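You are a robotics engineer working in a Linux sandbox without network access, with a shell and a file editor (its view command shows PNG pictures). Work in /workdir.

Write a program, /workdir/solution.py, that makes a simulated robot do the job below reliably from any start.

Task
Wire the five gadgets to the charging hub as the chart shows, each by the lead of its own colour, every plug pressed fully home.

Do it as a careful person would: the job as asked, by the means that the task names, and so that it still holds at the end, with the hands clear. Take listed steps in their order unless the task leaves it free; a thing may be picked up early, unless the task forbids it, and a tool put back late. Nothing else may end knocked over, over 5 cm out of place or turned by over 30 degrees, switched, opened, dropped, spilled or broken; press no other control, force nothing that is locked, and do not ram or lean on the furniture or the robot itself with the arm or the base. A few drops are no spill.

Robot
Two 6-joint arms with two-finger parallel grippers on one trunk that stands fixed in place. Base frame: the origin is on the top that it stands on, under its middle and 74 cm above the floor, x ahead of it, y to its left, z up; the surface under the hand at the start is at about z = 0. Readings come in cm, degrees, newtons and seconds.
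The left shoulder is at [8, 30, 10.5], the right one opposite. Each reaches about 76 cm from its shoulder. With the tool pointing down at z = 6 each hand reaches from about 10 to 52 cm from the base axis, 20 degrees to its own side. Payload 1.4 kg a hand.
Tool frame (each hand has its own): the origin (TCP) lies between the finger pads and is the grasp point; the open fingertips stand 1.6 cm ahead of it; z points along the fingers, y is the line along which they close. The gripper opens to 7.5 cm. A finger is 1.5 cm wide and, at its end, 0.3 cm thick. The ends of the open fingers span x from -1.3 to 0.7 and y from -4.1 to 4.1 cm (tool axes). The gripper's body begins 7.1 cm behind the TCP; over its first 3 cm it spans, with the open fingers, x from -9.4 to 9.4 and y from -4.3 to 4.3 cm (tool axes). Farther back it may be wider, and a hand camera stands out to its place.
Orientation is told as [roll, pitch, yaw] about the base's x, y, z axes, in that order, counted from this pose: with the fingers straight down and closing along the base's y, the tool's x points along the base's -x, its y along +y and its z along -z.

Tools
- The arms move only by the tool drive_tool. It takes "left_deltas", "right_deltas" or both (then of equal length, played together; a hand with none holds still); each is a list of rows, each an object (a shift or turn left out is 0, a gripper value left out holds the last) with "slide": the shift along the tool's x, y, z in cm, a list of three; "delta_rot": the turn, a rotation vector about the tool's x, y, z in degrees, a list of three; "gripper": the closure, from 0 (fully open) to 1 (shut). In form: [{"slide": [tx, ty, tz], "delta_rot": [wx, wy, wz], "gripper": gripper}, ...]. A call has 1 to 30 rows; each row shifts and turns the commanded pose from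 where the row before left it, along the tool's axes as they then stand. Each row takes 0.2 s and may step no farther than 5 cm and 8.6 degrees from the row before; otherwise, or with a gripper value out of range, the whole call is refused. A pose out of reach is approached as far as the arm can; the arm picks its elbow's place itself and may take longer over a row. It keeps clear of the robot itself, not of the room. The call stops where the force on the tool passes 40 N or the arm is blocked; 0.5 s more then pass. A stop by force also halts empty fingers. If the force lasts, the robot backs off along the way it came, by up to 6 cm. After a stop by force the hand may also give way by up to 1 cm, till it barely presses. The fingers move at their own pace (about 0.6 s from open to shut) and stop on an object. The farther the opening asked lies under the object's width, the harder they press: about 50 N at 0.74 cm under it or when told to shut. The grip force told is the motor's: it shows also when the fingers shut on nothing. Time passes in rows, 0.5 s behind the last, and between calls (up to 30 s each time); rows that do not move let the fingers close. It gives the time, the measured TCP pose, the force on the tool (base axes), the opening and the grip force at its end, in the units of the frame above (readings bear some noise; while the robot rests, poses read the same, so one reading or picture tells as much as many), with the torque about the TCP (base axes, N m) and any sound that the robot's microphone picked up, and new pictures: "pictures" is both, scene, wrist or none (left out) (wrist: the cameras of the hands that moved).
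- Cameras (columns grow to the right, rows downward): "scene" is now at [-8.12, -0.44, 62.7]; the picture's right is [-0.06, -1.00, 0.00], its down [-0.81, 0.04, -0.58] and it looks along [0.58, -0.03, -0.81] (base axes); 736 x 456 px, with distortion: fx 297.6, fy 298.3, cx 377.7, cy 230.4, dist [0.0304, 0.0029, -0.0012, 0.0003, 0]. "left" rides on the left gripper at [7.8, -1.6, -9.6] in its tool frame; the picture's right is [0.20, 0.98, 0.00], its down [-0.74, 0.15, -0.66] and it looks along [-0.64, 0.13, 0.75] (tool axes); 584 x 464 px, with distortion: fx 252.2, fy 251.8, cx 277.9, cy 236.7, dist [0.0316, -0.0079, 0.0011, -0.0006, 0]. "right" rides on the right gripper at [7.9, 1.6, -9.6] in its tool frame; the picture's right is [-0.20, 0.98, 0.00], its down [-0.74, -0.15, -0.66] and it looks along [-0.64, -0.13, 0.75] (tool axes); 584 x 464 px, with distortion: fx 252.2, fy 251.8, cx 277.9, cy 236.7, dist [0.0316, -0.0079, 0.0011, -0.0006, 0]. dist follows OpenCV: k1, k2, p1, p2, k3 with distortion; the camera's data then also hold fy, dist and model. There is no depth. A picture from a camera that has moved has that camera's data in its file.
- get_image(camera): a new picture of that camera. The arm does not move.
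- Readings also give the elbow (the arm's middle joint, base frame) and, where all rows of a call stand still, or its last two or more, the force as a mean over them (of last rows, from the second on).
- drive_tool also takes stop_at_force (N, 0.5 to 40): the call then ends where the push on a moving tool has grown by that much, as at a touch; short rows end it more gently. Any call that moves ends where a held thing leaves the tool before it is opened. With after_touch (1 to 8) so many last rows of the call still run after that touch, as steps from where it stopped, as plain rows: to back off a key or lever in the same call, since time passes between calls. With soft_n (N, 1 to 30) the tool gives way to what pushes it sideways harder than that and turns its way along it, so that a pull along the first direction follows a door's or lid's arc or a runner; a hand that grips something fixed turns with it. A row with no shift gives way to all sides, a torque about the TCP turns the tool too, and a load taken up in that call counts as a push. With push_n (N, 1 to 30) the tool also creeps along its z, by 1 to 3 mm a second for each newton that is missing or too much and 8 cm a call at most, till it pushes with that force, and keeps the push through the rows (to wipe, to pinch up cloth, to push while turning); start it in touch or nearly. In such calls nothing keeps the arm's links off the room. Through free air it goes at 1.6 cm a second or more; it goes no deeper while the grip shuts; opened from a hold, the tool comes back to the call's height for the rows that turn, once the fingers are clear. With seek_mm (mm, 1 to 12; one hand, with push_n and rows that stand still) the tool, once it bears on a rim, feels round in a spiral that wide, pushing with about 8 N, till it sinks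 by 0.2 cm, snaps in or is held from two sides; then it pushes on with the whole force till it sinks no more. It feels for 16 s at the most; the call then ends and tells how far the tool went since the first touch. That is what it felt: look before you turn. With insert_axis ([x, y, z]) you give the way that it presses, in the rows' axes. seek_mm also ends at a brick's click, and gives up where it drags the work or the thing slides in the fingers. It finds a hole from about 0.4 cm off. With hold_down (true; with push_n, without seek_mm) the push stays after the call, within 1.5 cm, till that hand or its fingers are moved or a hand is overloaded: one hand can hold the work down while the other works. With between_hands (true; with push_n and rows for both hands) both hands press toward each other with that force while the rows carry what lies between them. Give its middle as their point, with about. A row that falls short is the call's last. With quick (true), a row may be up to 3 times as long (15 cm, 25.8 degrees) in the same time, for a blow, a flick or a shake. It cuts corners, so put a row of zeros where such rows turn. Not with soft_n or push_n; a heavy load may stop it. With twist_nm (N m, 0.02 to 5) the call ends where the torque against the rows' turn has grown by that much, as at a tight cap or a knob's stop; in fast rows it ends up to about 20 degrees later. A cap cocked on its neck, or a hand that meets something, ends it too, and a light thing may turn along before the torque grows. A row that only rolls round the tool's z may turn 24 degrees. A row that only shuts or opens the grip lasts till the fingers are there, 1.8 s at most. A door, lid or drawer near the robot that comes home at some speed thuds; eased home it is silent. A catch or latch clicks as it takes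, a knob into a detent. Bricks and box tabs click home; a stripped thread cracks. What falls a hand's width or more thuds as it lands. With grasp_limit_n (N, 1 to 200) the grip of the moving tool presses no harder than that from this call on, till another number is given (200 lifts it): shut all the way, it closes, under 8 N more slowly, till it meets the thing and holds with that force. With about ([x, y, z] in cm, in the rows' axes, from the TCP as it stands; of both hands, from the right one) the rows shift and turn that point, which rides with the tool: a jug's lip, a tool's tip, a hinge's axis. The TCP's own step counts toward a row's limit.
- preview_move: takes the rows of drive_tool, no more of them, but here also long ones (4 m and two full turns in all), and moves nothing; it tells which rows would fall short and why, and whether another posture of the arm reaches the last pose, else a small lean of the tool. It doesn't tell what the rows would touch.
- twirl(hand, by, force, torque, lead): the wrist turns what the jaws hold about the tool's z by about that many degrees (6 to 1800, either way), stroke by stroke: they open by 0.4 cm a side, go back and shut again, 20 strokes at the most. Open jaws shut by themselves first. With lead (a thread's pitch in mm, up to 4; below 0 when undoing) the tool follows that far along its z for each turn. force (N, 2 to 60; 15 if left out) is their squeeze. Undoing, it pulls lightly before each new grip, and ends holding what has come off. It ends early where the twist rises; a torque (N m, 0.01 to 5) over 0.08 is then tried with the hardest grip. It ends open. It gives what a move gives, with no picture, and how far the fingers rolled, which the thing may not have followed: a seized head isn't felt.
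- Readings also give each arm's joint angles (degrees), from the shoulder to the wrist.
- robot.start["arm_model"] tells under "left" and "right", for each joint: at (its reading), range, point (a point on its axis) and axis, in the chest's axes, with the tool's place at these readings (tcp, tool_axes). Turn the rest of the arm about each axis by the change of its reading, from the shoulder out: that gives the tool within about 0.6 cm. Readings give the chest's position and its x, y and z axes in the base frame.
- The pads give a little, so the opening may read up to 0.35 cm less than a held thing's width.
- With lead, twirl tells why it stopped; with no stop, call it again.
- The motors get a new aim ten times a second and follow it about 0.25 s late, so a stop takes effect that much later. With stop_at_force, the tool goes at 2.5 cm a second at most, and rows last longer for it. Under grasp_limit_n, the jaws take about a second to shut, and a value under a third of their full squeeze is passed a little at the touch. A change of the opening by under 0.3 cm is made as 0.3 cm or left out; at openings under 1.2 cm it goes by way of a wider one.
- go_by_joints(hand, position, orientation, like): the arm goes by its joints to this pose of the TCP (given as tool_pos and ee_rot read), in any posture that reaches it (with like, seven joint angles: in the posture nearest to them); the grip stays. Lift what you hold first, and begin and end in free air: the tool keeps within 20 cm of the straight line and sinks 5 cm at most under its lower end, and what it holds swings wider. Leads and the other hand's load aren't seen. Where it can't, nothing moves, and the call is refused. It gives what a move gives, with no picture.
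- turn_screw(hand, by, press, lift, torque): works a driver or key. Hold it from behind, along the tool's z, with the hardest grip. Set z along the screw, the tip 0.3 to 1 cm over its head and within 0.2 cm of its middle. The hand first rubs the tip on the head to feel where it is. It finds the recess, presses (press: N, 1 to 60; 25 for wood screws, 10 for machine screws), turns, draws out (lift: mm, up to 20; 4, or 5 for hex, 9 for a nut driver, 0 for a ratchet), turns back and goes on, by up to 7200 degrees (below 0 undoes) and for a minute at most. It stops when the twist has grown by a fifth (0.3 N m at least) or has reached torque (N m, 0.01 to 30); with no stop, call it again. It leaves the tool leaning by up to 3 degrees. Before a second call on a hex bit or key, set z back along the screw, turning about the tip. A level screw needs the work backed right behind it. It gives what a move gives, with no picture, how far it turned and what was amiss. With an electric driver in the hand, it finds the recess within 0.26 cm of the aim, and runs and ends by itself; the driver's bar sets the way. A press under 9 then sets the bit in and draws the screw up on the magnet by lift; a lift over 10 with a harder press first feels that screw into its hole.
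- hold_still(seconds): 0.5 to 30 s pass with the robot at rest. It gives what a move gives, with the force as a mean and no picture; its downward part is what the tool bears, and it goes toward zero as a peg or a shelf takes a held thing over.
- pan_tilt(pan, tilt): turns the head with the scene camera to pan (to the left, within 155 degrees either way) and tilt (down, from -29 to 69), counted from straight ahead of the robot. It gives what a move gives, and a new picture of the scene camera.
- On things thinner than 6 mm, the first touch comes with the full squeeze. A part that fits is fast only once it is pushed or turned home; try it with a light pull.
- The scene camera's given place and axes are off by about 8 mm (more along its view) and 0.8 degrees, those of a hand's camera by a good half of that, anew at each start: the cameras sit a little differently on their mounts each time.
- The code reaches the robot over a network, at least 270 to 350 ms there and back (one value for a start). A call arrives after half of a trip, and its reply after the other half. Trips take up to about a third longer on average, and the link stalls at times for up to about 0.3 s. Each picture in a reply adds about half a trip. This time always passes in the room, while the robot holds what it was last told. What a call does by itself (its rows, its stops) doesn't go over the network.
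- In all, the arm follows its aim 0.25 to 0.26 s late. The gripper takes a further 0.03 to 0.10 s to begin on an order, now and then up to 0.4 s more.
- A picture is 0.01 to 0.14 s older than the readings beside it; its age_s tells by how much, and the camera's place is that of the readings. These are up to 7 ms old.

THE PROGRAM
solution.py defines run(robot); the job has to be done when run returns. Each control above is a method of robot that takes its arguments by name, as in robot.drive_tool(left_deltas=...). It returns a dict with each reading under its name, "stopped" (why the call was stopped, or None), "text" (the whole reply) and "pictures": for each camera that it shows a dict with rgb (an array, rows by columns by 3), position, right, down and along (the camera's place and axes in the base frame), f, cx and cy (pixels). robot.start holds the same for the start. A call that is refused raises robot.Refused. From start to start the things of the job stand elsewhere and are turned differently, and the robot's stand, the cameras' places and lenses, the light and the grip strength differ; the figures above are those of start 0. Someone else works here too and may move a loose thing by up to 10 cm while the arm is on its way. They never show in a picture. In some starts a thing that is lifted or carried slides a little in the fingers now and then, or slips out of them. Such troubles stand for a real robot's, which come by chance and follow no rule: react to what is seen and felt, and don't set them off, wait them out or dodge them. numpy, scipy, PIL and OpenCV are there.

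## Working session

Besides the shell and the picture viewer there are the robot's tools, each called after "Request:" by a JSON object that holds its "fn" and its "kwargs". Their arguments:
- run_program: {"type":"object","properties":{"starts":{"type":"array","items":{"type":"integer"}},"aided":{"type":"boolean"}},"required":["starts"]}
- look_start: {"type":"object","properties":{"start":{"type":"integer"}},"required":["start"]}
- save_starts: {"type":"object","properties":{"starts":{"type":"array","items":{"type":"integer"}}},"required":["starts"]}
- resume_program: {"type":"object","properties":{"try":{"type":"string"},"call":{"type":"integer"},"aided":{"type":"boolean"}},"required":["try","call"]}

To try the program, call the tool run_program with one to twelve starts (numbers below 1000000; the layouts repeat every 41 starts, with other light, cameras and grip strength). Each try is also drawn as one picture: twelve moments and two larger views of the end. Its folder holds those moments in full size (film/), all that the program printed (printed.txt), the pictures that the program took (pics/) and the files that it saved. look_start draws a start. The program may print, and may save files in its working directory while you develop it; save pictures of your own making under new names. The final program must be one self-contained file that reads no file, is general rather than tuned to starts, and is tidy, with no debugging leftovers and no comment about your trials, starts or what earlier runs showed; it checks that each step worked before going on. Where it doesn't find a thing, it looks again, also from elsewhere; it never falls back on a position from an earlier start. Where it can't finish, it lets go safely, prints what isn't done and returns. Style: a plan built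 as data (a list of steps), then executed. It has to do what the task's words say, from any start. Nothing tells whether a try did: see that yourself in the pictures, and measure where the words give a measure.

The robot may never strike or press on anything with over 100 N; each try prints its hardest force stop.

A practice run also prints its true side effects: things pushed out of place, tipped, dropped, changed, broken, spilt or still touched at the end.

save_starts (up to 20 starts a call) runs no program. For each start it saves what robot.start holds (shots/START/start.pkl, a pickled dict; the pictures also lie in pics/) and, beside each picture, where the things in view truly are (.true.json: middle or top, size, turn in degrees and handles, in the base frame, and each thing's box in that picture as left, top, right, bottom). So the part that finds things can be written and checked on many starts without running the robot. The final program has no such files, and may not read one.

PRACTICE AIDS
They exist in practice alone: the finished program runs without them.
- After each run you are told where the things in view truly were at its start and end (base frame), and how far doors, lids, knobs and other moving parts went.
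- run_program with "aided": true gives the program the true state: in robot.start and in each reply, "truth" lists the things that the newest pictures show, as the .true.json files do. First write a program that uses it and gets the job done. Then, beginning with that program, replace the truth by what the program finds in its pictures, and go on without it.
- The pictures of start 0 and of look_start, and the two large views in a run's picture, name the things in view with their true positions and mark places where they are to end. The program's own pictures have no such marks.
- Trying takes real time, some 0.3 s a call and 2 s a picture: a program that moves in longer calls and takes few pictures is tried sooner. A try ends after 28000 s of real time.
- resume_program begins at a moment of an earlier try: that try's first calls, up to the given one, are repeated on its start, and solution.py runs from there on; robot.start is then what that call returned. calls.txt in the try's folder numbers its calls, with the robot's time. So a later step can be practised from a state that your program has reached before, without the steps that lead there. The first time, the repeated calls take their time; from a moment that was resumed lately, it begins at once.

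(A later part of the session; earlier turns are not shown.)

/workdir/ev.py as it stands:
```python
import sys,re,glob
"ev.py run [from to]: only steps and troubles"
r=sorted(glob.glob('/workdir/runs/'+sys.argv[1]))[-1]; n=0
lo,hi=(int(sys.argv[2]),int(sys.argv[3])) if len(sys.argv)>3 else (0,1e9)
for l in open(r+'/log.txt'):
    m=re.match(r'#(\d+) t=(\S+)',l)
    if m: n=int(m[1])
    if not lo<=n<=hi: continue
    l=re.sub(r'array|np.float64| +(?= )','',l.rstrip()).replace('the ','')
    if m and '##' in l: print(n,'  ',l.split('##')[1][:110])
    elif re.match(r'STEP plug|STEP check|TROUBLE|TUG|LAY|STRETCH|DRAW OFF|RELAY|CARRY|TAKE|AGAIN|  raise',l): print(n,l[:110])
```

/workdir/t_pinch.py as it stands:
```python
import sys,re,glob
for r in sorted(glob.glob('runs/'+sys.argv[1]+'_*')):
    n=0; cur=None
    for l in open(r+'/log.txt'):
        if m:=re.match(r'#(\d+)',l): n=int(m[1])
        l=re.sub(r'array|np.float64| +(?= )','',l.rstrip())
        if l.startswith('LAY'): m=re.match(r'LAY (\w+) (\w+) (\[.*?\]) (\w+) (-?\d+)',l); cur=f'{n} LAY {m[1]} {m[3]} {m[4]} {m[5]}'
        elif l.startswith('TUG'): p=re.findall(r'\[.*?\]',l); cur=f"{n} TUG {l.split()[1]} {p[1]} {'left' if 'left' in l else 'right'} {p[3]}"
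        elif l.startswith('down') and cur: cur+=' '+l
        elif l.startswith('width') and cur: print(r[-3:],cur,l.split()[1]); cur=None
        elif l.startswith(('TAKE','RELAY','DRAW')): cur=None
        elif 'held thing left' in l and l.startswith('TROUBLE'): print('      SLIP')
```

```bash
cd /workdir && for r in 155 178 173; do echo == $r; python3 ev.py 026_start$r | cut -c1-150 | grep -v "heard: snap" | head -90; done
```

```text
== 155
43 DRAW OFF green hub [ 34.73 -15.86 121.51] [ 57.93 -30.8 463.51] [ 41.4 -17.75 508.51] [ 25.65 -20.13 121.51] r
60 DRAW OFF green hub [ 25.9 -20.15 135.5 ] [ 54.21 -24.69 450.5 ] [ 40.45 -17.14 495.5 ] [ 24.41 -8.33 135.5 ] l
77 DRAW OFF green hub [ 27.41 -10.75 147.09] [ 55.89 -25.09 444.09] [ 41.05 -16.26 507.09] [ 26.67 -7.7 147.09] l
118 STEP plug green lead into mosquito trap
119 TUG green gadget [ 41.36 -13.21 132.1 ] [ 37.9 -22.58 312.1 ] [-7.66 -6.43 0. ] right [ 0.67 0. -0.74]
125 TROUBLE fingers have not closed on green cord alone
128 STEP plug green lead into mosquito trap
132 RELAY green gadget [ 41.36 -13.21 131.46] [ 32.15 -22.21 60. ] left [-0.05 0.48 1.79] [-0.67 -0.22 -0.71]
149 RELAY green gadget [ 31.32 -22.41 100.16] [ 32.15 -25.41 30. ] right [-1.99 0.27 1.83] [ 0.34 -0.15 -0.93]
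166 LAY green gadget [ 27.84 -19.13 471.97] left 42 {'gadget': ([ 27.55, -7.23, -30. ]), 'hub': ([ 29.75, -3.42, -
173 TROUBLE fingers have not closed on green cord alone
176 STEP plug green lead into mosquito trap
181 TROUBLE no hand can get at green plug for gadget
181 STEP plug green lead into mosquito trap
182 TROUBLE no hand can get at green plug for gadget
182 STEP plug blue lead into battery pack
183 TAKE blue gadget [40.12 35.15 62.1 ] left
203 STEP plug blue lead into port 1
207 TAKE blue hub [34.72 33.15 43.61] left
225 STEP plug yellow lead into emergency lantern
230 CARRY yellow [ 34.48 -23.01 41.32] [ 46.2 -24.9 0. ] right [ 0.91 0. -0.42]
283 LAY yellow gadget [ 25.22 -28.5 212.62] right 0 {'gadget': ([ 32.73, -13.86, 35.24]), 'hub': ([ 29.56, -10.77,
300 TAKE yellow gadget [ 23.11 -15.96 -27.28] right
306 TROUBLE fingers have not closed on yellow plug alone
309 STEP plug yellow lead into emergency lantern
313 TAKE yellow gadget [ 32.13 -17.06 32.11] right
322 TROUBLE emergency lantern is no longer where it was
325 STEP plug yellow lead into emergency lantern
329 TAKE yellow gadget [ 36.53 -24.58 20.13] right
337 TROUBLE emergency lantern is no longer where it was
340 STEP plug yellow lead into emergency lantern
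344 TAKE yellow gadget [ 36.5 -24.93 15.7 ] right
351 TROUBLE emergency lantern is no longer where it was
354 STEP plug yellow lead into port 2
358 TAKE yellow hub [ 31.73 -12.31 65.52] right
378 STEP plug yellow lead into emergency lantern
382 TAKE yellow gadget [ 36.24 -25.88 -6.29] right
390 TROUBLE emergency lantern is no longer where it was
393 STEP plug yellow lead into emergency lantern
397 TAKE yellow gadget [ 36.05 -25.46 -9.55] right
405 TROUBLE emergency lantern is no longer where it was
408 STEP plug yellow lead into emergency lantern
412 TAKE yellow gadget [ 36.84 -25.11 2.11] right
421 TROUBLE emergency lantern is no longer where it was
424 STEP plug yellow lead into emergency lantern
428 TAKE yellow gadget [ 36.86 -25.29 -3.28] right
436 TROUBLE emergency lantern is no longer where it was
439 STEP plug green lead into port 4
443 LAY green hub [ 39.15 -15.99 300.81] right 42 {'hub': ([ 37.25, 0.36, -30. ]), 'gadget': ([ 35.05, -3.45, -30.
463 TAKE green hub [ 34.08 -7.86 -38.06] left
481 STEP plug green lead into mosquito trap
485 RELAY green gadget [ 25.08 0.9 -117.55] [ 29.15 -14.1 0. ] left [-2.65 0. 1.66] [ 0.67 0. -0.74]
503 TUG green gadget [ 28.73 -12.21 738. ] [ 23.71 -13.2 702. ] [-4.6 -3.86 0. ] right [ 0. 0. -1.]
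518 RELAY green gadget [ 19.46 -21.5 -116.84] [ 32.15 -27.5 -30. ] left [-2.65 0.26 1.75] [ 0.67 -0.12 -0.73]
535 TUG green gadget [ 31.24 -26.52 684. ] [ 27.03 -23.47 684. ] [-5.64 -2.05 0. ] right [ 0. 0. -1.]
550 RELAY green gadget [ 23.8 -29.82 -88.19] [ 35.15 -32.82 0. ] right [-1.99 0. 1.74] [ 0.34 0. -0.94]
565 TAKE green gadget [ 35.01 -33.01 -39.14] right
573 TROUBLE fingers have not closed on green plug alone
576 STEP plug green lead into mosquito trap
580 TUG green gadget [ 35. -32.93 -40.92] [ 30.67 -30.44 364.08] [-3. -5.2 0. ] right [ 0.34 0. -0.94]
596 TAKE green gadget [ 30.5 -38.87 -74.19] right
618 STEP plug white lead into wifi router
622 LAY white gadget [ 27.61 -28.68 360.25] right 0 {'gadget': ([20.77, -0.72, 75. ]), 'hub': ([16.52, 0.42, 75. ]
637 TAKE white gadget [13.23 -0.06 85.16] right
644 TROUBLE this is white plug for hub
647 STEP plug white lead into wifi router
651 TAKE white gadget [19.87 -0.53 76.85] right
668 STEP plug white lead into port 5
672 TAKE white hub [ 14.14 0.26 134.63] right
692 STEP plug red lead into pocket radio
696 LAY red gadget [ 18.86 15.25 199.21] left 0 {'gadget': ([35.55, 32.08, 60. ]), 'hub': ([31.74, 34.28, 60. ])} 
714 TAKE red gadget [36.81 30.62 51.45] left
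732 STEP plug red lead into port 3
736 TAKE red hub [32.24 37.11 34.77] left
755 STEP check that every plug is home
760 STEP plug yellow lead into emergency lantern
761 TUG yellow gadget [ 43.33 -19.85 -29.55] [ 39.04 -16.97 303.45] [-10. 0. 0.] left [ 0.67 0. -0.74]
766 TROUBLE fingers have not closed on yellow cord alone
769 STEP plug yellow lead into emergency lantern
773 RELAY yellow gadget [ 44.24 -17.15 8.25] [ 35.15 -20.15 0. ] right [-2.65 0.26 1.75] [ 0.67 -0.12 -0.73]
791 TAKE yellow gadget [ 35.02 -20. 1.11] right
799 TROUBLE emergency lantern is no longer where it was
802 STEP plug yellow lead into emergency lantern
806 TAKE yellow gadget [ 36.97 -25.28 1.95] right
815 TROUBLE emergency lantern is no longer where it was
818 STEP plug yellow lead into emergency lantern
822 TAKE yellow gadget [ 36.78 -25.41 1.21] right
831 TROUBLE emergency lantern is no longer where it was
834 STEP check that every plug is home
839 STEP plug yellow lead into emergency lantern
== 178
57 TUG blue hub [ 44.18 25.81 618.67] [ 44.18 25.81 618.67] [-13.16 4.79 0. ] left [ 0. 0. -1.]
71 CARRY red [44.21 12.13 27.08] [47.45 20.37 0. ] left [ 0. -0.26 -0.97]
95 CARRY blue [38.53 -1.09 -1.51] [46.2 10.57 0. ] left [ 0.91 0. -0.42]
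119 TUG green hub [ 43.75 -24.5 469.54] [ 39.87 -29.3 379.54] [-10.72 9. 0. ] right [ 0.67 0. -0.74]
126 TROUBLE fingers have not closed on green cord alone
133 TUG green hub [ 43.78 -24.37 468.86] [ 37.87 -34.96 423.86] [-10. 0. 0.] right [ 0.67 0. -0.74]
141 TROUBLE fingers have not closed on green cord alone
148 TUG green hub [ 43.77 -24.38 469.32] [ 39.32 -30.35 388.32] [-10.72 9. 0. ] right [ 0.67 0. -0.74]
155 TROUBLE fingers have not closed on green cord alone
162 CARRY white [ 39.97 -11.37 1.71] [ 47.2 -21.83 0. ] right [ 0. 0. -1.]
186 STEP plug green lead into mosquito trap
187 TAKE green gadget [ 36.97 -30.77 -28.67] right
206 STEP plug green lead into port 4
210 RELAY green hub [ 34.72 -5.83 133.44] [35.3 -8.83 0. ] right [-1.4 0. 1.6] [ 0. 0. -1.]
228 TUG green hub [ 36.58 -11.49 468.23] [ 38.13 -16.45 459.23] [-4.6 -3.86 0. ] right [ 0. 0. -1.]
236 TROUBLE fingers have not closed on green cord alone
239 STEP plug green lead into port 4
243 TUG green hub [ 35.94 -11.51 468.68] [ 37.85 -17.4 459.68] [-4.6 -3.86 0. ] right [ 0. 0. -1.]
250 TROUBLE fingers have not closed on green cord alone
253 STEP plug green lead into port 4
257 TUG green hub [ 34.94 -12.28 477.28] [ 37.88 -18.81 450.28] [-9.4 -3.42 0. ] right [ 0. 0. -1.]
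264 TROUBLE fingers have not closed on green cord alone
267 STEP plug green lead into port 4
271 TUG green hub [ 35.96 -12.1 467.53] [ 37.66 -20.02 431.53] [-10. 0. 0.] right [ 0. 0. -1.]
278 TROUBLE fingers have not closed on green cord alone
281 STEP plug blue lead into battery pack
285 TROUBLE no hand can get at blue plug for gadget
285 STEP plug blue lead into battery pack
286 TROUBLE no hand can get at blue plug for gadget
286 STEP plug blue lead into battery pack
287 TROUBLE no hand can get at blue plug for gadget
287 STEP plug blue lead into battery pack
288 TROUBLE no hand can get at blue plug for gadget
288 STEP plug blue lead into port 1
289 RELAY blue hub [ 34.05 37.38 143.68] [35.3 22.38 45. ] left [-1.3 -0. 1.6] [ 0. 0. -1.]
291 TROUBLE blue plug lies otherwise than it seemed
293 STEP plug blue lead into port 1
297 LAY blue hub [ 27.01 22.91 531.1 ] left 0 {'hub': ([31.3 , -3.53, 0. ]), 'gadget': ([31.3 , -7.93, 0. ])} 1.88
312 TAKE blue hub [32.45 -2.39 14.47] left
340 STEP plug blue lead into battery pack
344 TAKE blue gadget [ 29.67 -12.88 -75.41] left
363 STEP plug white lead into wifi router
367 TAKE white gadget [24.78 -3.11 62.32] right
385 STEP plug white lead into port 5
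389 TAKE white hub [ 21.67 -2.8 112.94] right
410 STEP plug red lead into pocket radio
414 RELAY red gadget [ 22.7 27.48 116.18] [32.3 24.48 0. ] left [-1.4 -0.25 1.69] [ 0. 0.16 -0.99]
432 TAKE red gadget [32.11 26.02 29.6 ] left
449 STEP plug red lead into port 3
453 TAKE red hub [ 19.05 25.49 114.23] right
474 STEP plug yellow lead into emergency lantern
478 LAY yellow gadget [ 19.86 -51.28 210.4 ] right 0 {'gadget': ([ 35.71, -28.32, 56.9 ]), 'hub': ([ 31.89, -26.02
495 LAY yellow gadget [ 20.32 -49.1 520.31] right 0 {'gadget': ([ 30.36, -38.72, 45. ]), 'hub': ([ 27.24, -35.61, 
512 TUG yellow gadget [ 30.56 -40.93 755.64] [ 26.34 -43.96 755.64] [-5.64 2.05 0. ] right [ 0. 0. -1.]
526 TAKE yellow gadget [ 26.63 -38.63 29.88] right
533 TROUBLE this is yellow plug for hub
536 STEP plug yellow lead into emergency lantern
540 RELAY yellow gadget [ 18.16 -45.27 -132.97] [ 35.3 -30.27 0. ] right [-1.99 0. 1.74] [ 0.34 0. -0.94]
542 TROUBLE yellow plug lies otherwise than it seemed
544 STEP plug yellow lead into emergency lantern
548 LAY yellow gadget [ 8.61 -56.42 122.44] right 0 {'gadget': ([ 33.21, -28.28, 60. ]), 'hub': ([ 29.39, -26.08, 
565 LAY yellow gadget [ 18.85 -51.33 532.94] right 0 {'gadget': ([ 35.71, -28.27, 60. ]), 'hub': ([ 31.89, -26.07,
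582 TAKE yellow gadget [ 35.83 -32.23 63.69] right
599 STEP plug yellow lead into port 2
603 TAKE yellow hub [ 29.24 -29.21 35.49] right
622 STEP check that every plug is home
627 STEP plug green lead into port 4
628 TUG green hub [ 36.21 -12.42 473.1 ] [ 38.42 -18.19 446.1 ] [-9.4 -3.42 0. ] right [ 0. 0. -1.]
636 TROUBLE fingers have not closed on green cord alone
639 STEP plug green lead into port 4
643 TUG green hub [ 36.64 -12.09 464.1 ] [ 36.31 -20.38 374.1 ] [-10.72 9. 0. ] right [ 0.67 0. -0.74]
658 TAKE green hub [38.83 -6.79 47.33] right
681 TROUBLE green plug does not go into hub
684 STEP plug green lead into port 4
688 TUG green hub [ 40.83 -8.24 390.29] [ 36.34 -10.86 390.29] [-7.66 6.43 0. ] right [ 0. 0. -1.]
703 TUG green hub [ 40.05 -4.95 435.05] [ 38.63 -9.95 426.05] [-14. 0. 0.] right [ 0.34 0. -0.94]
711 TROUBLE fingers have not closed on green cord alone
714 STEP plug green lead into port 4
718 TUG green hub [ 41.3 -4.95 414.97] [ 38.32 -9.21 414.97] [-14. 0. 0.] right [ 0. 0. -1.]
725 TROUBLE fingers have not closed on green cord alone
728 STEP check that every plug is home
733 STEP plug green lead into port 4
734 TUG green hub [ 39.69 -3.95 417.56] [ 36.96 -8.38 426.56] [-14. 0. 0.] right [ 0. 0. -1.]
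747 TUG green hub [ 32.14 -9.82 316.01] [ 26.11 -8.05 379.01] [ 2.43 -13.79 0. ] right [ 0. 0. -1.]
761 RELAY green hub [ 35.39 -17.95 96.59] [ 35.3 -20.95 0. ] right [-1.99 0. 1.74] [ 0.34 0. -0.94]
776 RELAY green hub [ 34.73 -19.48 89.64] [ 35.3 -22.48 15. ] right [-1.99 0. 1.74] [ 0.34 0. -0.94]
791 TAKE green hub [ 35.13 -21.42 82.38] right
808 STEP check that every plug is home
== 173
69 CARRY blue [42.1 19.5 5.5] [46.07 20.71 0. ] left [ 0.91 0. -0.42]
92 CARRY red [43.88 31.35 19.7 ] [47.32 30.64 0. ] left [ 0. 0. -1.]
116 CARRY white [39.67 -1.72 5.66] [ 44.07 -11.69 0. ] left [ 0. -0.67 -0.74]
144 STEP plug green lead into mosquito trap
145 LAY green gadget [ 26.57 -44.03 123.77] right 0 {'gadget': ([ 35.3 , -34. , 49.28]), 'hub': ([ 32.04, -31.05, 
163 TAKE green gadget [ 32.68 -34.44 20.77] right
181 STEP plug green lead into port 4
185 TAKE green hub [ 30.48 -28.14 37.16] right
204 STEP plug blue lead into battery pack
208 LAY blue gadget [ 36.21 8.71 215.05] left 0 {'gadget': ([27.24, 16.16, 29.64]), 'hub': ([25.11, 19.95, 28.55])
226 TAKE blue gadget [28.58 13.14 19.25] left
246 STEP plug blue lead into port 1
250 TAKE blue hub [40.17 21.61 10.57] left
252 TROUBLE blue plug lies otherwise than it seemed
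254 STEP plug blue lead into port 1
258 TAKE blue hub [ 40.97 20.47 -22.52] left
277 STEP plug white lead into wifi router
281 LAY white gadget [ 32.75 -9.52 155.09] right 0 {'gadget': ([27.28, -5.97, 36.18]), 'hub': ([25.07, -2.06, 36.1
299 LAY white gadget [ 11.43 -10.27 240.28] right 0 {'gadget': ([ 35.6 , -11.14, -15. ]), 'hub': ([ 36.74, -6.89, 
316 TAKE white gadget [ 36.49 -10.64 -6.32] right
335 STEP plug white lead into port 5
339 TAKE white hub [37.87 -3.85 36.39] right
357 STEP plug yellow lead into emergency lantern
361 TAKE yellow gadget [ 29.49 -23.1 50.05] right
393 STEP plug yellow lead into port 2
397 RELAY yellow hub [ 27.77 -18.28 31.05] [ 29.17 -15.28 0. ] right [-1.99 0. 1.74] [ 0.34 0. -0.94]
414 TAKE yellow hub [ 28.79 -13.78 20.68] right
434 STEP plug red lead into pocket radio
438 LAY red gadget [ 24.88 25.27 507.19] left 0 {'gadget': ([35.23, 31.75, 45. ]), 'hub': ([32.12, 34.86, 45. ])} 
456 LAY red gadget [ 17.05 14.53 156.46] left 0 {'gadget': ([35.58, 29.71, 60. ]), 'hub': ([31.77, 31.91, 60. ])} 
473 RELAY red gadget [35.81 27.68 97.13] [35.17 27.68 0. ] left [-1.99 0. 1.74] [ 0.34 0. -0.94]
488 TAKE red gadget [34.98 28.73 46.13] left
509 STEP plug red lead into port 3
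513 TAKE red hub [36.61 27.43 18.75] left
531 STEP check that every plug is home
```

```bash
cd /workdir && cat parts/p7*.py
```

```text
# ---------------------------------------------------------------- standing the gadgets against the rail

# From the hub outward on either side: each gadget, and how far from the hub's middle it may stand.
ROWS = {1: (("blue", 20.0), ("red", 30.5)), -1: (("white", 21.0), ("yellow", 30.5), ("green", 40.5))}
# How each may be taken: the thickness between the fingers, the height of the TCP, the hand's headings and its tilts.
FROM_ABOVE = (90, -90), (0, 15, 30, 42)
FROM_ROUND = (0, 15, -15, 30, -30, 45, -45, 60, -60, 75, -75, 90, -90), (65,)
HOLDS = {"red": [(6.0, 6.4, *FROM_ABOVE)],
         "white": [(6.5, 8.9, *FROM_ABOVE)],
         "blue": [(5.5, 12.9, (0,), (65, 50)), (0.7, 13.3, *FROM_ABOVE)],  # its handle, by the ends or by the sides
         "yellow": [(6.2, 7.4, *FROM_ROUND)],
         "green": [(6.6, 7.4, *FROM_ROUND)]}
FARTHEST_SOCKET = 73.4  # to the side
LIFT = 1.8
PUSH_TILT = 45
FINGER_FRONT = np.array([-1.3, 0, 1.6])
FINGER_HEEL = np.array([0.7, 0, 1.6])


def face_middle(body, pose):
    return placed(np.array([-body.depth / 2, 0, 0]), pose)


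def squared_y(body, pose):
    """Where a gadget comes to stand when a push on its face has turned it square."""
    return 0.7 * face_middle(body, pose)[1] + 0.3 * pose[1]


def slots(station):
    """A place at the rail for each gadget: within reach of its lead and of an arm, and as near as can be to where it stands."""
    places = {}
    for side, row in ROWS.items():
        edge = HUB.width / 2 + HUB_TAB
        too_far = max(side * station.hub[1] + row[-1][1] - FARTHEST_SOCKET, 0)
        for colour, farthest in row:
            body = GADGETS[colour]
            out = side * (squared_y(body, station.gadgets[colour]) - station.hub[1])
            out = max(min(out, farthest - too_far), edge + 0.7 + body.width / 2)
            places[colour] = np.array([rail_x(station.hub) - body.depth / 2, station.hub[1] + side * out, 0])
            edge = out + body.width / 2
    return places


def stands_at(station, colour, slot, leeway=1.0):
    """Whether a gadget stands in its slot.  Once it has been pushed there, that counts for more than the head's measure."""
    leeway += 0.6 * min(station.pushes[colour], 2)
    return (abs(station.gadgets[colour] - slot) < leeway * np.array([0.5, 0.8, 2.5])).all()


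def outline_points(body, pose, heights=(0, 5.8)):
    corners = body_hull(body, pose)[[0, 2, 6, 4]]
    return np.vstack([np.linspace(a, b, 5, endpoint=False) + z * UP
                      for a, b in zip(corners, np.roll(corners, -1, 0)) for z in heights])


def room_for(station, colour, pose):
    """The gap that a gadget would have to the other gadgets and the hub at this pose."""
    points = outline_points(GADGETS[colour], pose)
    hub = (*station.hub, HUB.depth / 2, HUB.width / 2 + HUB_TAB + 0.2, HUB.height)
    return Room.gaps(np.c_[points, np.zeros(len(points))], (hub, *station.room(without=[colour]).boxes[2:])).min()


def tool_at(pose, hold, rise=0.0):
    """The tool's pose for a hold, which is given in the frame of a thing at this pose."""
    return placed(hold[0], pose) + rise * UP, rz(pose[2]) @ hold[1]


def drawn_back(pose, by):
    return pose[0] - by * pose[1][:, 2], pose[1]


def gadget_holds(colour):
    for thickness, height, headings, tilts in HOLDS[colour]:
        for tilt, heading in itertools.product(tilts, headings):
            yield (height * UP - (0.008 if colour == "blue" else 0.015) * tilt * along(heading), aim(heading, tilt)), thickness


def way_out(arm, pose, room, opening):
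    """The nearest pose, back from a grip and maybe with the wrist eased, at which the open hand is clear of the room."""
    for by, ease in itertools.product((5, 7, 9, 11), (0, 10, 20)):
        place, axes = drawn_back(pose, by)
        clear = place, turn(-ease * along(bearing(place - arm_base(arm.hand)) + 90)) @ axes
        if arm.reaches([clear], room, 0.8, opening):
            return clear
    return None


def plan_carry(station, colour, goal):
    """How a gadget can be carried to a goal: the arm, the hold, its thickness, the first and last pose and the path.  Or None."""
    pose, body, room = station.gadgets[colour], GADGETS[colour], station.room(without=[colour])
    for (hold, thickness), arm in itertools.product(gadget_holds(colour), station.arms):
        opening = min(OPENING, thickness + 3)
        if not arm.reaches([drawn_back(tool_at(place, hold), by) for place in (pose, goal) for by in (0, 3)], room, 0.3, opening):
            continue
        ends = [way_out(arm, tool_at(place, hold), replace(room, boxes=(*room.boxes, box_round(body, place))), opening)
                for place in (pose, goal)]
        if all(ends):
            points = (outline_points(body, (0, 0, 0), (0, 5.8, min(body.height, 12))) - hold[0]) @ hold[1]
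            loaded = replace(room, load=tuple(np.c_[points, np.zeros(len(points))]))
            path = arm.level_route(tool_at(pose, hold, LIFT), tool_at(goal, hold, LIFT), loaded, thickness, (0, RAIL_HEIGHT))
            if path:
                return arm, hold, thickness, *ends, path
    return None


def check_gadget(station, arm, colour):
    """Makes sure with the hand's camera that a gadget still stands there; gives its place as seen."""
    pose = station.gadgets[colour]
    view, hidden = arm.look()
    others = [(HUB, station.hub), *((GADGETS[name], place) for name, place in station.gadgets.items())]
    nearer = [body_hull(body, place) for body, place in others if distance(place, view.position) < distance(pose, view.position) - 3]
    hidden = hidden | covered(view, nearer + [rail_solid(station.hub)] * bool(pose[0] > rail_x(station.hub)))
    values = evidence(colour_shares(view, pose, 20), colour) * ~hidden
    outline, solids = Outline(view, values), GADGETS[colour].solids
    if colour == "white" and view.position[2] > 14:  # in the shade, a white side takes on the table's colour
        solids = [np.maximum(solid, [-np.inf, -np.inf, solid[:, 2].max() - 0.5]) for solid in solids]
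    seen = (covered(view, [placed(solid, pose) for solid in solids]) & ~hidden).sum() + 1
    place, share = best_fit(lambda p: sum(outline.total(placed(solid, (*p, pose[2]))) for solid in solids) / seen
                            - 0.05 * distance(p, pose) ** 2, pose[:2], (0.7, 0.7))
    note("check_gadget", colour, place - pose[:2], round(share, 2), seen)  #DEV
    if seen > 500 and (share < 0.25 or distance(place, pose) > 1.8):
        raise Trouble(f"the {GADGETS[colour].name} is no longer where it was")
    return np.array([*place, pose[2]])


def carry_gadget(station, colour, goal, arm, hold, thickness, before, after, path):
    pose, opening = station.gadgets[colour], min(OPENING, thickness + 3)
    taken = tool_at(pose, hold)
    arm.travel(arm.model.joints(*before), station.room(), opening=opening, look=True)
    seen = check_gadget(station, arm, colour)
    if colour not in station.measured:
        across = taken[1][:, 1]
        taken = taken[0] + across * ((seen - pose) @ across), taken[1]
    arm.settle(*drawn_back(taken, 3), within=0.15, step=1.5)
    arm.move(*taken, step=1.0)
    arm.grip(0)
    note("gadget width", arm.opening, arm.pose[0] - taken[0])  #DEV
    if abs(arm.opening - thickness) > 0.6:
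        raise Trouble(f"the {GADGETS[colour].name} was missed")
    middle = (5 * UP - hold[0]) @ hold[1]
    weight = 3.0
    for _ in range(3):
        arm.move(taken[0] + LIFT * UP, taken[1], push=(weight * UP, middle), step=1.0)
        weight = np.clip(arm.exerted(UP, middle), 0, 14)
        note("weight", weight, arm.pose[0] - taken[0])  #DEV
    arm.follow(path, push=(weight * UP, middle), step=1.5)
    if arm.opening < thickness - 0.6:
        raise Trouble(f"the {GADGETS[colour].name} has slipped")
    put = tool_at(goal, hold)
    arm.move(*put, push=(0 * UP, middle), step=0.6)
    arm.grip(opening)
    station.gadgets[colour], station.pushes[colour] = goal, 0
    arm.move(*drawn_back(put, 3), step=1.5)
    arm.move(*after, step=2.0)


def pushing_pose(x, y, rise=0.0):
    """The tool's pose with the front of its fingertips at this place."""
    axes = aim(0, PUSH_TILT)
    return np.array([x, y, 2.7 + rise]) - axes @ FINGER_FRONT, axes


def plan_push(station, colour, slot, leeway):
    """An arm that can push a gadget straight back into its slot, and the place to begin at, or None."""
    pose, body = station.gadgets[colour], GADGETS[colour]
    if abs(squared_y(body, pose) - slot[1]) > 0.4 * leeway ** 2 or abs(pose[2]) > 18 * leeway or pose[0] > slot[0] + 1:
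        return None
    if min(room_for(station, colour, place) for place in np.linspace(pose, slot, 6)) < -0.3 * leeway ** 2:
        return None
    start = np.array([body_hull(body, pose)[:, 0].min() - 2, face_middle(body, pose)[1]])
    poses = [pushing_pose(*start - [1, 0], 5), *(pushing_pose(*place) for place in np.linspace(start, face_middle(body, slot)[:2], 4))]
    for arm in sorted(station.arms, key=lambda arm: distance(arm_base(arm.hand), slot)):
        if arm.reaches(poses, station.room(without=[colour]), 0.1, 4.5):
            return arm, start
    return None


def push_gadget(station, colour, slot, arm, start):
    """Pushes a gadget with two fingertips till its back lies flat against the rail."""
    body = GADGETS[colour]
    x, y, _ = face_middle(body, slot)
    arm.travel(arm.model.joints(*pushing_pose(*start - [1, 0], 5)), station.room(), opening=min(body.width - 2.8, 6.5), look=True)
    check_gadget(station, arm, colour)
    arm.move(*pushing_pose(*start))
    arm.move(*pushing_pose(x, y), push=(0 * UP, FINGER_FRONT), step=0.7)
    arm.move(*pushing_pose(x, y), push=(9 * along(0), FINGER_FRONT), step=0.5, still=1)
    note("pushed", arm.pose[0] - pushing_pose(x, y)[0], arm.exerted(along(0), FINGER_FRONT))  #DEV
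    station.gadgets[colour] = slot
    station.pushes[colour] += 1
    arm.follow(arm.straight(pushing_pose(x - 4, y, 1)) + [arm.model.joints(*pushing_pose(x - 5, y, 4))])


def astray(station, places):
    return [colour for colour, place in places.items()
            if (colour, "gadget") not in station.plugged and not stands_at(station, colour, place)]


def next_push(station, places, leeway=1.0):
    """A gadget that can be pushed into its slot, the slot and the plan.  Or None."""
    for colour in astray(station, places):
        plan = plan_push(station, colour, places[colour], leeway)
        if plan:
            return colour, places[colour], *plan
    return None


def next_carry(station, places):
    """A gadget that can be set down before its slot, the nearer the better, that goal and the plan.  Or None."""
    for gap, colour in itertools.product((1.0, 4.0, 11.0, 15.0), astray(station, places)):
        pose, goal = station.gadgets[colour], places[colour] - [gap, 0, 0]
        in_line = abs(squared_y(GADGETS[colour], pose) - goal[1]) < 0.4 and abs(pose[2]) < 4
        if room_for(station, colour, goal) > 0.2 and not (in_line and goal[0] - 5 < pose[0] < places[colour][0] + 1):
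            plan = plan_carry(station, colour, goal)
            if plan:
                return colour, goal, *plan
    return None


def stand_gadgets(station):
    """Stands every gadget square against the rail, so that the rail takes the push of its plug."""
    clearings, moves = 0, dict.fromkeys(GADGETS, 0)
    while max(moves.values()) < 6:
        survey_plugs(station)
        places = slots(station)
        note("slots", places)  #DEV
        if not astray(station, places):
            return
        push = next_push(station, places)
        carry = None if push else next_carry(station, places)
        if carry:
            colour, goal = carry[:2]
            if clearings < 4 and clear_way(station, [box_round(GADGETS[colour], place) for place in (goal, places[colour])]):
                clearings += 1
                continue
            note("CARRY", colour, station.gadgets[colour], goal, carry[2].hand, carry[3][1][:, 2])  #DEV
            carry_gadget(station, *carry)
            moves[colour] += 1
        push = push or next_push(station, places, 1.0 if carry else 2.2)
        if not (push or carry):
            break
        while push:
            note("PUSH", push[0], station.gadgets[push[0]], push[1], push[2].hand)  #DEV
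            push_gadget(station, *push)
            moves[push[0]] += 1
            push = next_push(station, places)
    raise Trouble("the gadgets do not stand against the rail")
```

```bash
cd /workdir && python3 t_pinch.py 026 | cut -c1-170 | head -90; grep -n "gadget yellow" runs/026_start155/log.txt | head -12 | cut -c1-120
```

```text
155 119 TUG green [ 37.9 -22.58 312.1 ] right [ 0.67 0. -0.74] down [-0.05 -0.03 -0.28] [-0.7 1.3 7.2] 0.0
155 166 LAY green [ 27.84 -19.13 471.97] left 42 down [-0.08 -0.21 0.26] [-1.4 2.5 2.5] 0.91
155 283 LAY yellow [ 25.22 -28.5 212.62] right 0 down [ 0.03 0. -0.13] [ 0. -0.1 7.7] 0.16
155 443 LAY green [ 39.15 -15.99 300.81] right 42 down [ 0.16 0.02 -0.2 ] [1.7 3.1 5.2] 0.1
155 503 TUG green [ 23.71 -13.2 702. ] right [ 0. 0. -1.] down [ 0.12 0.03 -0.01] [-0.9 -0.1 6.3] 0.13
155 535 TUG green [ 27.03 -23.47 684. ] right [ 0. 0. -1.] down [ 0.01 0.01 -0.16] [-0.2 -0.4 7.9] 0.18
155 580 TUG green [ 30.67 -30.44 364.08] right [ 0.34 0. -0.94] down [-0.08 -0.02 -0.18] [-3.8 1.1 7.7] 0.16
155 622 LAY white [ 27.61 -28.68 360.25] right 0 down [-0.05 -0.08 -0.17] [0. 0.8 6.3] 0.13
155 696 LAY red [ 18.86 15.25 199.21] left 0 down [-0.13 0.1 -0.15] [0.2 1.3 8.8] 0.16
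155 761 TUG yellow [ 39.04 -16.97 303.45] left [ 0.67 0. -0.74] down [ 0.1 0.07 -0.06] [0.5 1. 6.2] 0.0
165 93 LAY blue [ 33.94 67.56 207.9 ] left 20 down [-0.07 0.08 -0.11] [0.6 0.9 7.9] 0.03
165 155 LAY green [ 34.23 -0.93 200.03] left 20 down [-0.04 0.05 -0.07] [-0.4 0.1 6.6] 0.15
165 266 LAY yellow [ 21.67 3.6 183.09] left 0 down [-0.04 -0.06 -0.13] [ 1.9 -0.7 8.4] 0.12
165 350 TUG red [ 15.95 63.08 484.5 ] left [ 0. 0. -1.] down [-0.08 0.04 -0.09] [-0.3 1.3 7.3] 0.09
166 90 TUG green [ 41.83 -31.46 645.08] right [ 0.34 0. -0.94] down [ 0.02 0.07 -0.16] [-0.2 0.1 5.6] 0.02
166 103 TUG green [ 41.53 -30.28 654.34] right [ 0. 0. -1.] down [-0.03 0.01 -0.18] [ 0.5 -1.4 4. ] 0.12
166 196 LAY blue [ 26.33 19.24 213.79] left 0 down [-0.01 -0. -0.16] [-0.6 0.4 6.5] 0.12
166 306 LAY yellow [ 23.09 -36.84 219.55] right 0 down [-0.03 -0.01 -0.11] [ 0.6 1.4 10.7] 0.12
166 358 TUG yellow [ 34.14 -19.03 364.7 ] right [ 0.34 0. -0.94] down [ 0.07 -0.02 -0.17] [-1. 0.3 8.1] 0.19
166 372 TUG yellow [ 30.02 -15.82 330.71] left [ 0.67 0. -0.74] down [ 0.14 0.03 -0.07] [-3. 1.3 7.2] 0.0
166 386 TUG yellow [ 27.89 -13.33 398.83] right [ 0.67 0. -0.74] down [-0.2 -0.1 -0.15] [-8.9 -6.5 15.4] 0.12
166 402 TUG yellow [ 27.65 -19.12 344. ] left [ 0.67 0. -0.74] down [ 0.08 -0.04 0.05] [-2.1 0.3 5.9] 0.0
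166 416 TUG yellow [ 28.48 -19.24 352.92] left [ 0.67 0. -0.74] down [-0.06 0.18 0.1 ] [-1.7 -2. 5.8] 0.05
166 431 TUG yellow [ 30.2 -8.02 341.01] left [ 0.67 0. -0.74] down [-0.06 -0.03 -0.06] [-1.1 1. 5. ] 0.12
166 444 TUG yellow [ 20.69 -2.65 349.06] right [ 0.67 0. -0.74] down [-0.07 0.05 -0.03] [-0.3 0. 4.9] 0.19
166 459 TUG yellow [ 9.43 7.86 579.46] left [ 0.34 0. -0.94] down [ 0.03 -0.06 -0.13] [0.3 0.3 9.5] 0.05
166 474 TUG yellow [ 25.22 0.79 321.67] left [ 0.67 0. -0.74] down [-0.08 0.17 -0.22] [-3.8 3.7 6.3] 0.02
166 515 TUG yellow [ 24.37 1.28 320.98] left [ 0.67 0. -0.74] down [ 0.28 -0.38 0.16] [-0.4 0.8 2.5] 0.0
166 528 TUG yellow [ 26.03 1.84 327.2 ] left [ 0.67 0. -0.74] down [-0.05 0.06 -0.18] [-4.4 4.6 11.3] 0.07
168 114 LAY green [ 24.67 -34.37 94.74] right 0 down [-0.12 -0.01 -0.21] [-0.6 1.8 8.8] 0.15
168 227 LAY white [ 19.4 -13.01 176.08] left 0 down [ 0.19 -0.28 0.41] [ 0.8 -2.9 5.8] 0.0
168 288 LAY yellow [ 29.79 -40.99 372.7 ] right 0 down [-0.03 0.05 -0.18] [ 0.1 -0.2 5.6] 0.15
168 376 TUG red [ 18.15 27.32 468.22] right [ 0.67 0. -0.74] down [-0.08 -0.06 0.3 ] [ 1.2 -3.6 7.5] 0.0
168 390 TUG red [ 19.15 26.36 477.21] right [ 0.67 0. -0.74] down [0.04 0.04 0.34] [-1.5 -2.9 2.9] 0.0
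168 404 TUG red [ 18.58 28.28 477.18] right [ 0.67 0. -0.74] down [-0.07 0.22 0.41] [1.7 1.8 6.3] 0.0
168 418 TUG red [ 20.67 25.65 477.18] left [ 0. 0. -1.] down [-0.03 0.01 -0.1 ] [ 0.5 -0.4 10.2] 0.15
169 173 LAY blue [ 37.27 56.93 206.4 ] left 42 down [-0.02 0. -0.29] [-3.8 -1. 7.8] 0.09
169 287 LAY yellow [ 29.68 -2.18 196.96] left 0 down [0.18 0.04 0.16] [ 1.1 -0.1 4.1] 0.14
169 373 TUG red [ 14.19 65.35 503.66] left [ 0. 0. -1.] down [ 0.08 0.04 -0.1 ] [-1.1 0.2 4.7] 0.09
171 123 LAY green [ 30.25 -37.64 156. ] right 0 down [ 0.12 0.01 -0.07] [-0.3 0. 5.2] 0.13
171 188 LAY white [ 24.65 -18.54 134.23] right 0 down [-0. -0.01 -0.15] [-2.2 0.2 8. ] 0.13
171 252 LAY blue [ 31.1 12.7 196.35] left 0 down [-0.03 0.01 -0.13] [0.4 0.9 6.3] 0.1
171 316 LAY yellow [ 27.35 -44.02 110.09] right 0 down [-0.1 0.09 -0.03] [-0.1 0. 7. ] 0.06
171 380 LAY red [ 22.77 12.29 321.25] left 0 down [ 0.04 -0. -0.09] [ 2. -1.8 6.7] 0.11
173 145 LAY green [ 26.57 -44.03 123.77] right 0 down [-0.05 0.01 -0.25] [-0.9 0.2 5.2] 0.16
173 208 LAY blue [ 36.21 8.71 215.05] left 0 down [-0.02 0.07 -0.09] [-1.7 1.1 3.3] 0.12
173 281 LAY white [ 32.75 -9.52 155.09] right 0 down [ 0.02 0.02 -0.32] [0.1 0.5 7.9] 0.16
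173 299 LAY white [ 11.43 -10.27 240.28] right 0 down [-0.05 -0.04 -0.21] [1.6 0.7 6.7] 0.16
173 438 LAY red [ 24.88 25.27 507.19] left 0 down [-0.06 0.02 -0.17] [ 0.1 -0.8 9.2] 0.16
173 456 LAY red [ 17.05 14.53 156.46] left 0 down [-0.04 -0.06 -0.03] [0.2 0. 6.7] 0.16
176 131 LAY blue [ 35.58 53.48 187.07] left 20 down [-0.15 -0.02 0.03] [-0.6 0.6 7.1] 0.11
176 194 LAY green [ 30.49 12.3 184.79] left 0 down [ 0.05 0.12 -0.13] [ 0.5 -0.8 6.5] 0.13
176 281 LAY white [ 25.99 38.36 213.85] left 0 down [-0.06 0.01 -0.05] [1. 0. 6.6] 0.13
176 367 TUG red [ 16.12 64.63 494.92] left [ 0. 0. -1.] down [ 0.02 -0.11 0.32] [-1.6 0.9 6.3] 0.17
176 408 LAY yellow [ 13.41 5.54 687. ] left 0 down [ 0.02 -0.02 -0. ] [0.5 2.5 6.7] 0.15
177 118 LAY green [ 31.41 1.34 167.28] left 0 down [ 0.02 -0.07 0.2 ] [ 0.5 -0.2 5.8] 0.14
177 182 LAY blue [ 36.4 60.69 212.43] left 42 down [-0.02 0.12 0.06] [-3.3 -3.4 7.5] 0.0
177 195 LAY blue [ 34.83 60.91 197.66] left 20 down [-0.12 0.02 0.03] [-1.7 -1.1 5.4] 0.16
177 256 LAY yellow [ 19.12 -3.3 157.47] left 0 down [-0.01 0.03 0.26] [ 0.8 -0.5 5.7] 0.14
177 355 LAY white [ 19.45 27.54 110.13] right 42 down [-0.01 0.21 0.27] [ 0.4 -3. 2.6] 0.08
178 57 TUG blue [ 44.18 25.81 618.67] left [ 0. 0. -1.] down [-0.05 -0.1 -0. ] [2.2 1.4 5.2] 0.1
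178 119 TUG green [ 39.87 -29.3 379.54] right [ 0.67 0. -0.74] down [-0.06 -0.03 -0.32] [-4.1 -1.4 8.9] 0.0
178 133 TUG green [ 37.87 -34.96 423.86] right [ 0.67 0. -0.74] down [-0.14 0.15 -0.31] [-0.3 -1.8 4.9] 0.0
178 148 TUG green [ 39.32 -30.35 388.32] right [ 0.67 0. -0.74] down [-0.11 0.1 -0.29] [-4.1 -2.1 8.3] 0.0
178 228 TUG green [ 38.13 -16.45 459.23] right [ 0. 0. -1.] down [-0.03 0.01 -0.21] [0.6 1.2 6.6] 0.0
178 243 TUG green [ 37.85 -17.4 459.68] right [ 0. 0. -1.] down [-0.01 -0.07 -0.29] [ 0.2 -0.8 7.5] 0.0
178 257 TUG green [ 37.88 -18.81 450.28] right [ 0. 0. -1.] down [-0.06 -0.03 -0.24] [1.4 1.3 7.1] 0.0
178 271 TUG green [ 37.66 -20.02 431.53] right [ 0. 0. -1.] down [ 0.04 0.06 -0.26] [ 0.8 -0.3 4.7] 0.0
178 297 LAY blue [ 27.01 22.91 531.1 ] left 0 down [-0.06 0.02 0.21] [ 0.5 -0.2 7.4] 0.24
178 478 LAY yellow [ 19.86 -51.28 210.4 ] right 0 down [-0.1 -0.05 -0.18] [1.4 0.5 7.3] 0.1
178 495 LAY yellow [ 20.32 -49.1 520.31] right 0 down [-0. 0.01 -0.18] [ 0. -0.3 4.8] 0.1
178 512 TUG yellow [ 26.34 -43.96 755.64] right [ 0. 0. -1.] down [-0.06 -0.01 -0.22] [-0.7 0. 6.3] 0.14
178 548 LAY yellow [ 8.61 -56.42 122.44] right 0 down [-0.01 0.07 -0.01] [-0.9 0.3 4.9] 0.14
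178 565 LAY yellow [ 18.85 -51.33 532.94] right 0 down [-0.13 0.09 -0.19] [-1. 1.7 6.6] 0.17
178 628 TUG green [ 38.42 -18.19 446.1 ] right [ 0. 0. -1.] down [-0.04 -0.03 -0.23] [-0.8 -0.5 2.8] 0.0
178 643 TUG green [ 36.31 -20.38 374.1 ] right [ 0.67 0. -0.74] down [0.45 0.13 0.15] [-0.1 0.3 1.5] 0.14
178 688 TUG green [ 36.34 -10.86 390.29] right [ 0. 0. -1.] down [0.12 0.03 0.12] [-1.2 -0.4 5.6] 0.17
178 703 TUG green [ 38.63 -9.95 426.05] right [ 0.34 0. -0.94] down [ 0.04 0.02 -0.19] [ 1.1 -0.1 7. ] 0.0
178 718 TUG green [ 38.32 -9.21 414.97] right [ 0. 0. -1.] down [0.1 0.18 0.8 ] [0. 1.3 9.7] 0.0
178 734 TUG green [ 36.96 -8.38 426.56] right [ 0. 0. -1.] down [ 0.04 0.02 -0.03] [-0.1 0.5 3.8] 0.03
178 747 TUG green [ 26.11 -8.05 379.01] right [ 0. 0. -1.] down [-0.04 0.07 -0.1 ] [2.2 0. 6.2] 0.1
22:  gadget yellow [ 45.92 -24.65  -7.44] 0.69 [ 0.14 -0.11  6.93]
93:  gadget yellow [ 45.62 -24.54  -6.92] 0.71 [ 0.14 -0.16  8.58]
141:  gadget yellow [ 45.62 -24.56  -7.14] 0.73 [ 0.02 -0.05  6.83]
188:  gadget yellow [ 45.64 -24.5   -6.58] 0.68 [-0.   -0.05  6.33]
233:  gadget yellow [ 45.62 -24.56  -7.02] 0.73 [0.   0.   6.83]
246:  gadget yellow [ 45.62 -24.56  -7.13] 0.73 [0.01 0.01 7.02]
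292:check_gadget yellow [ 0.35 -0.24] 0.62 10534
312:  gadget yellow [ 46.84 -24.66   0.24] 0.71 [-0.08 -0.15  0.7 ]
326:  gadget yellow [ 46.85 -24.71  -0.31] 0.72 [ 0.04 -0.06  2.8 ]
368:  gadget yellow [ 46.86 -24.7   -0.18] 0.72 [-0.06 -0.01  6.17]
416:  gadget yellow [ 43.41 -26.52 -11.6 ] 0.47 [-2.68  0.82  5.12]
464:  gadget yellow [ 30.95 -22.31 -53.68] 0.4 [ 3.44 -0.7  94.92]
```

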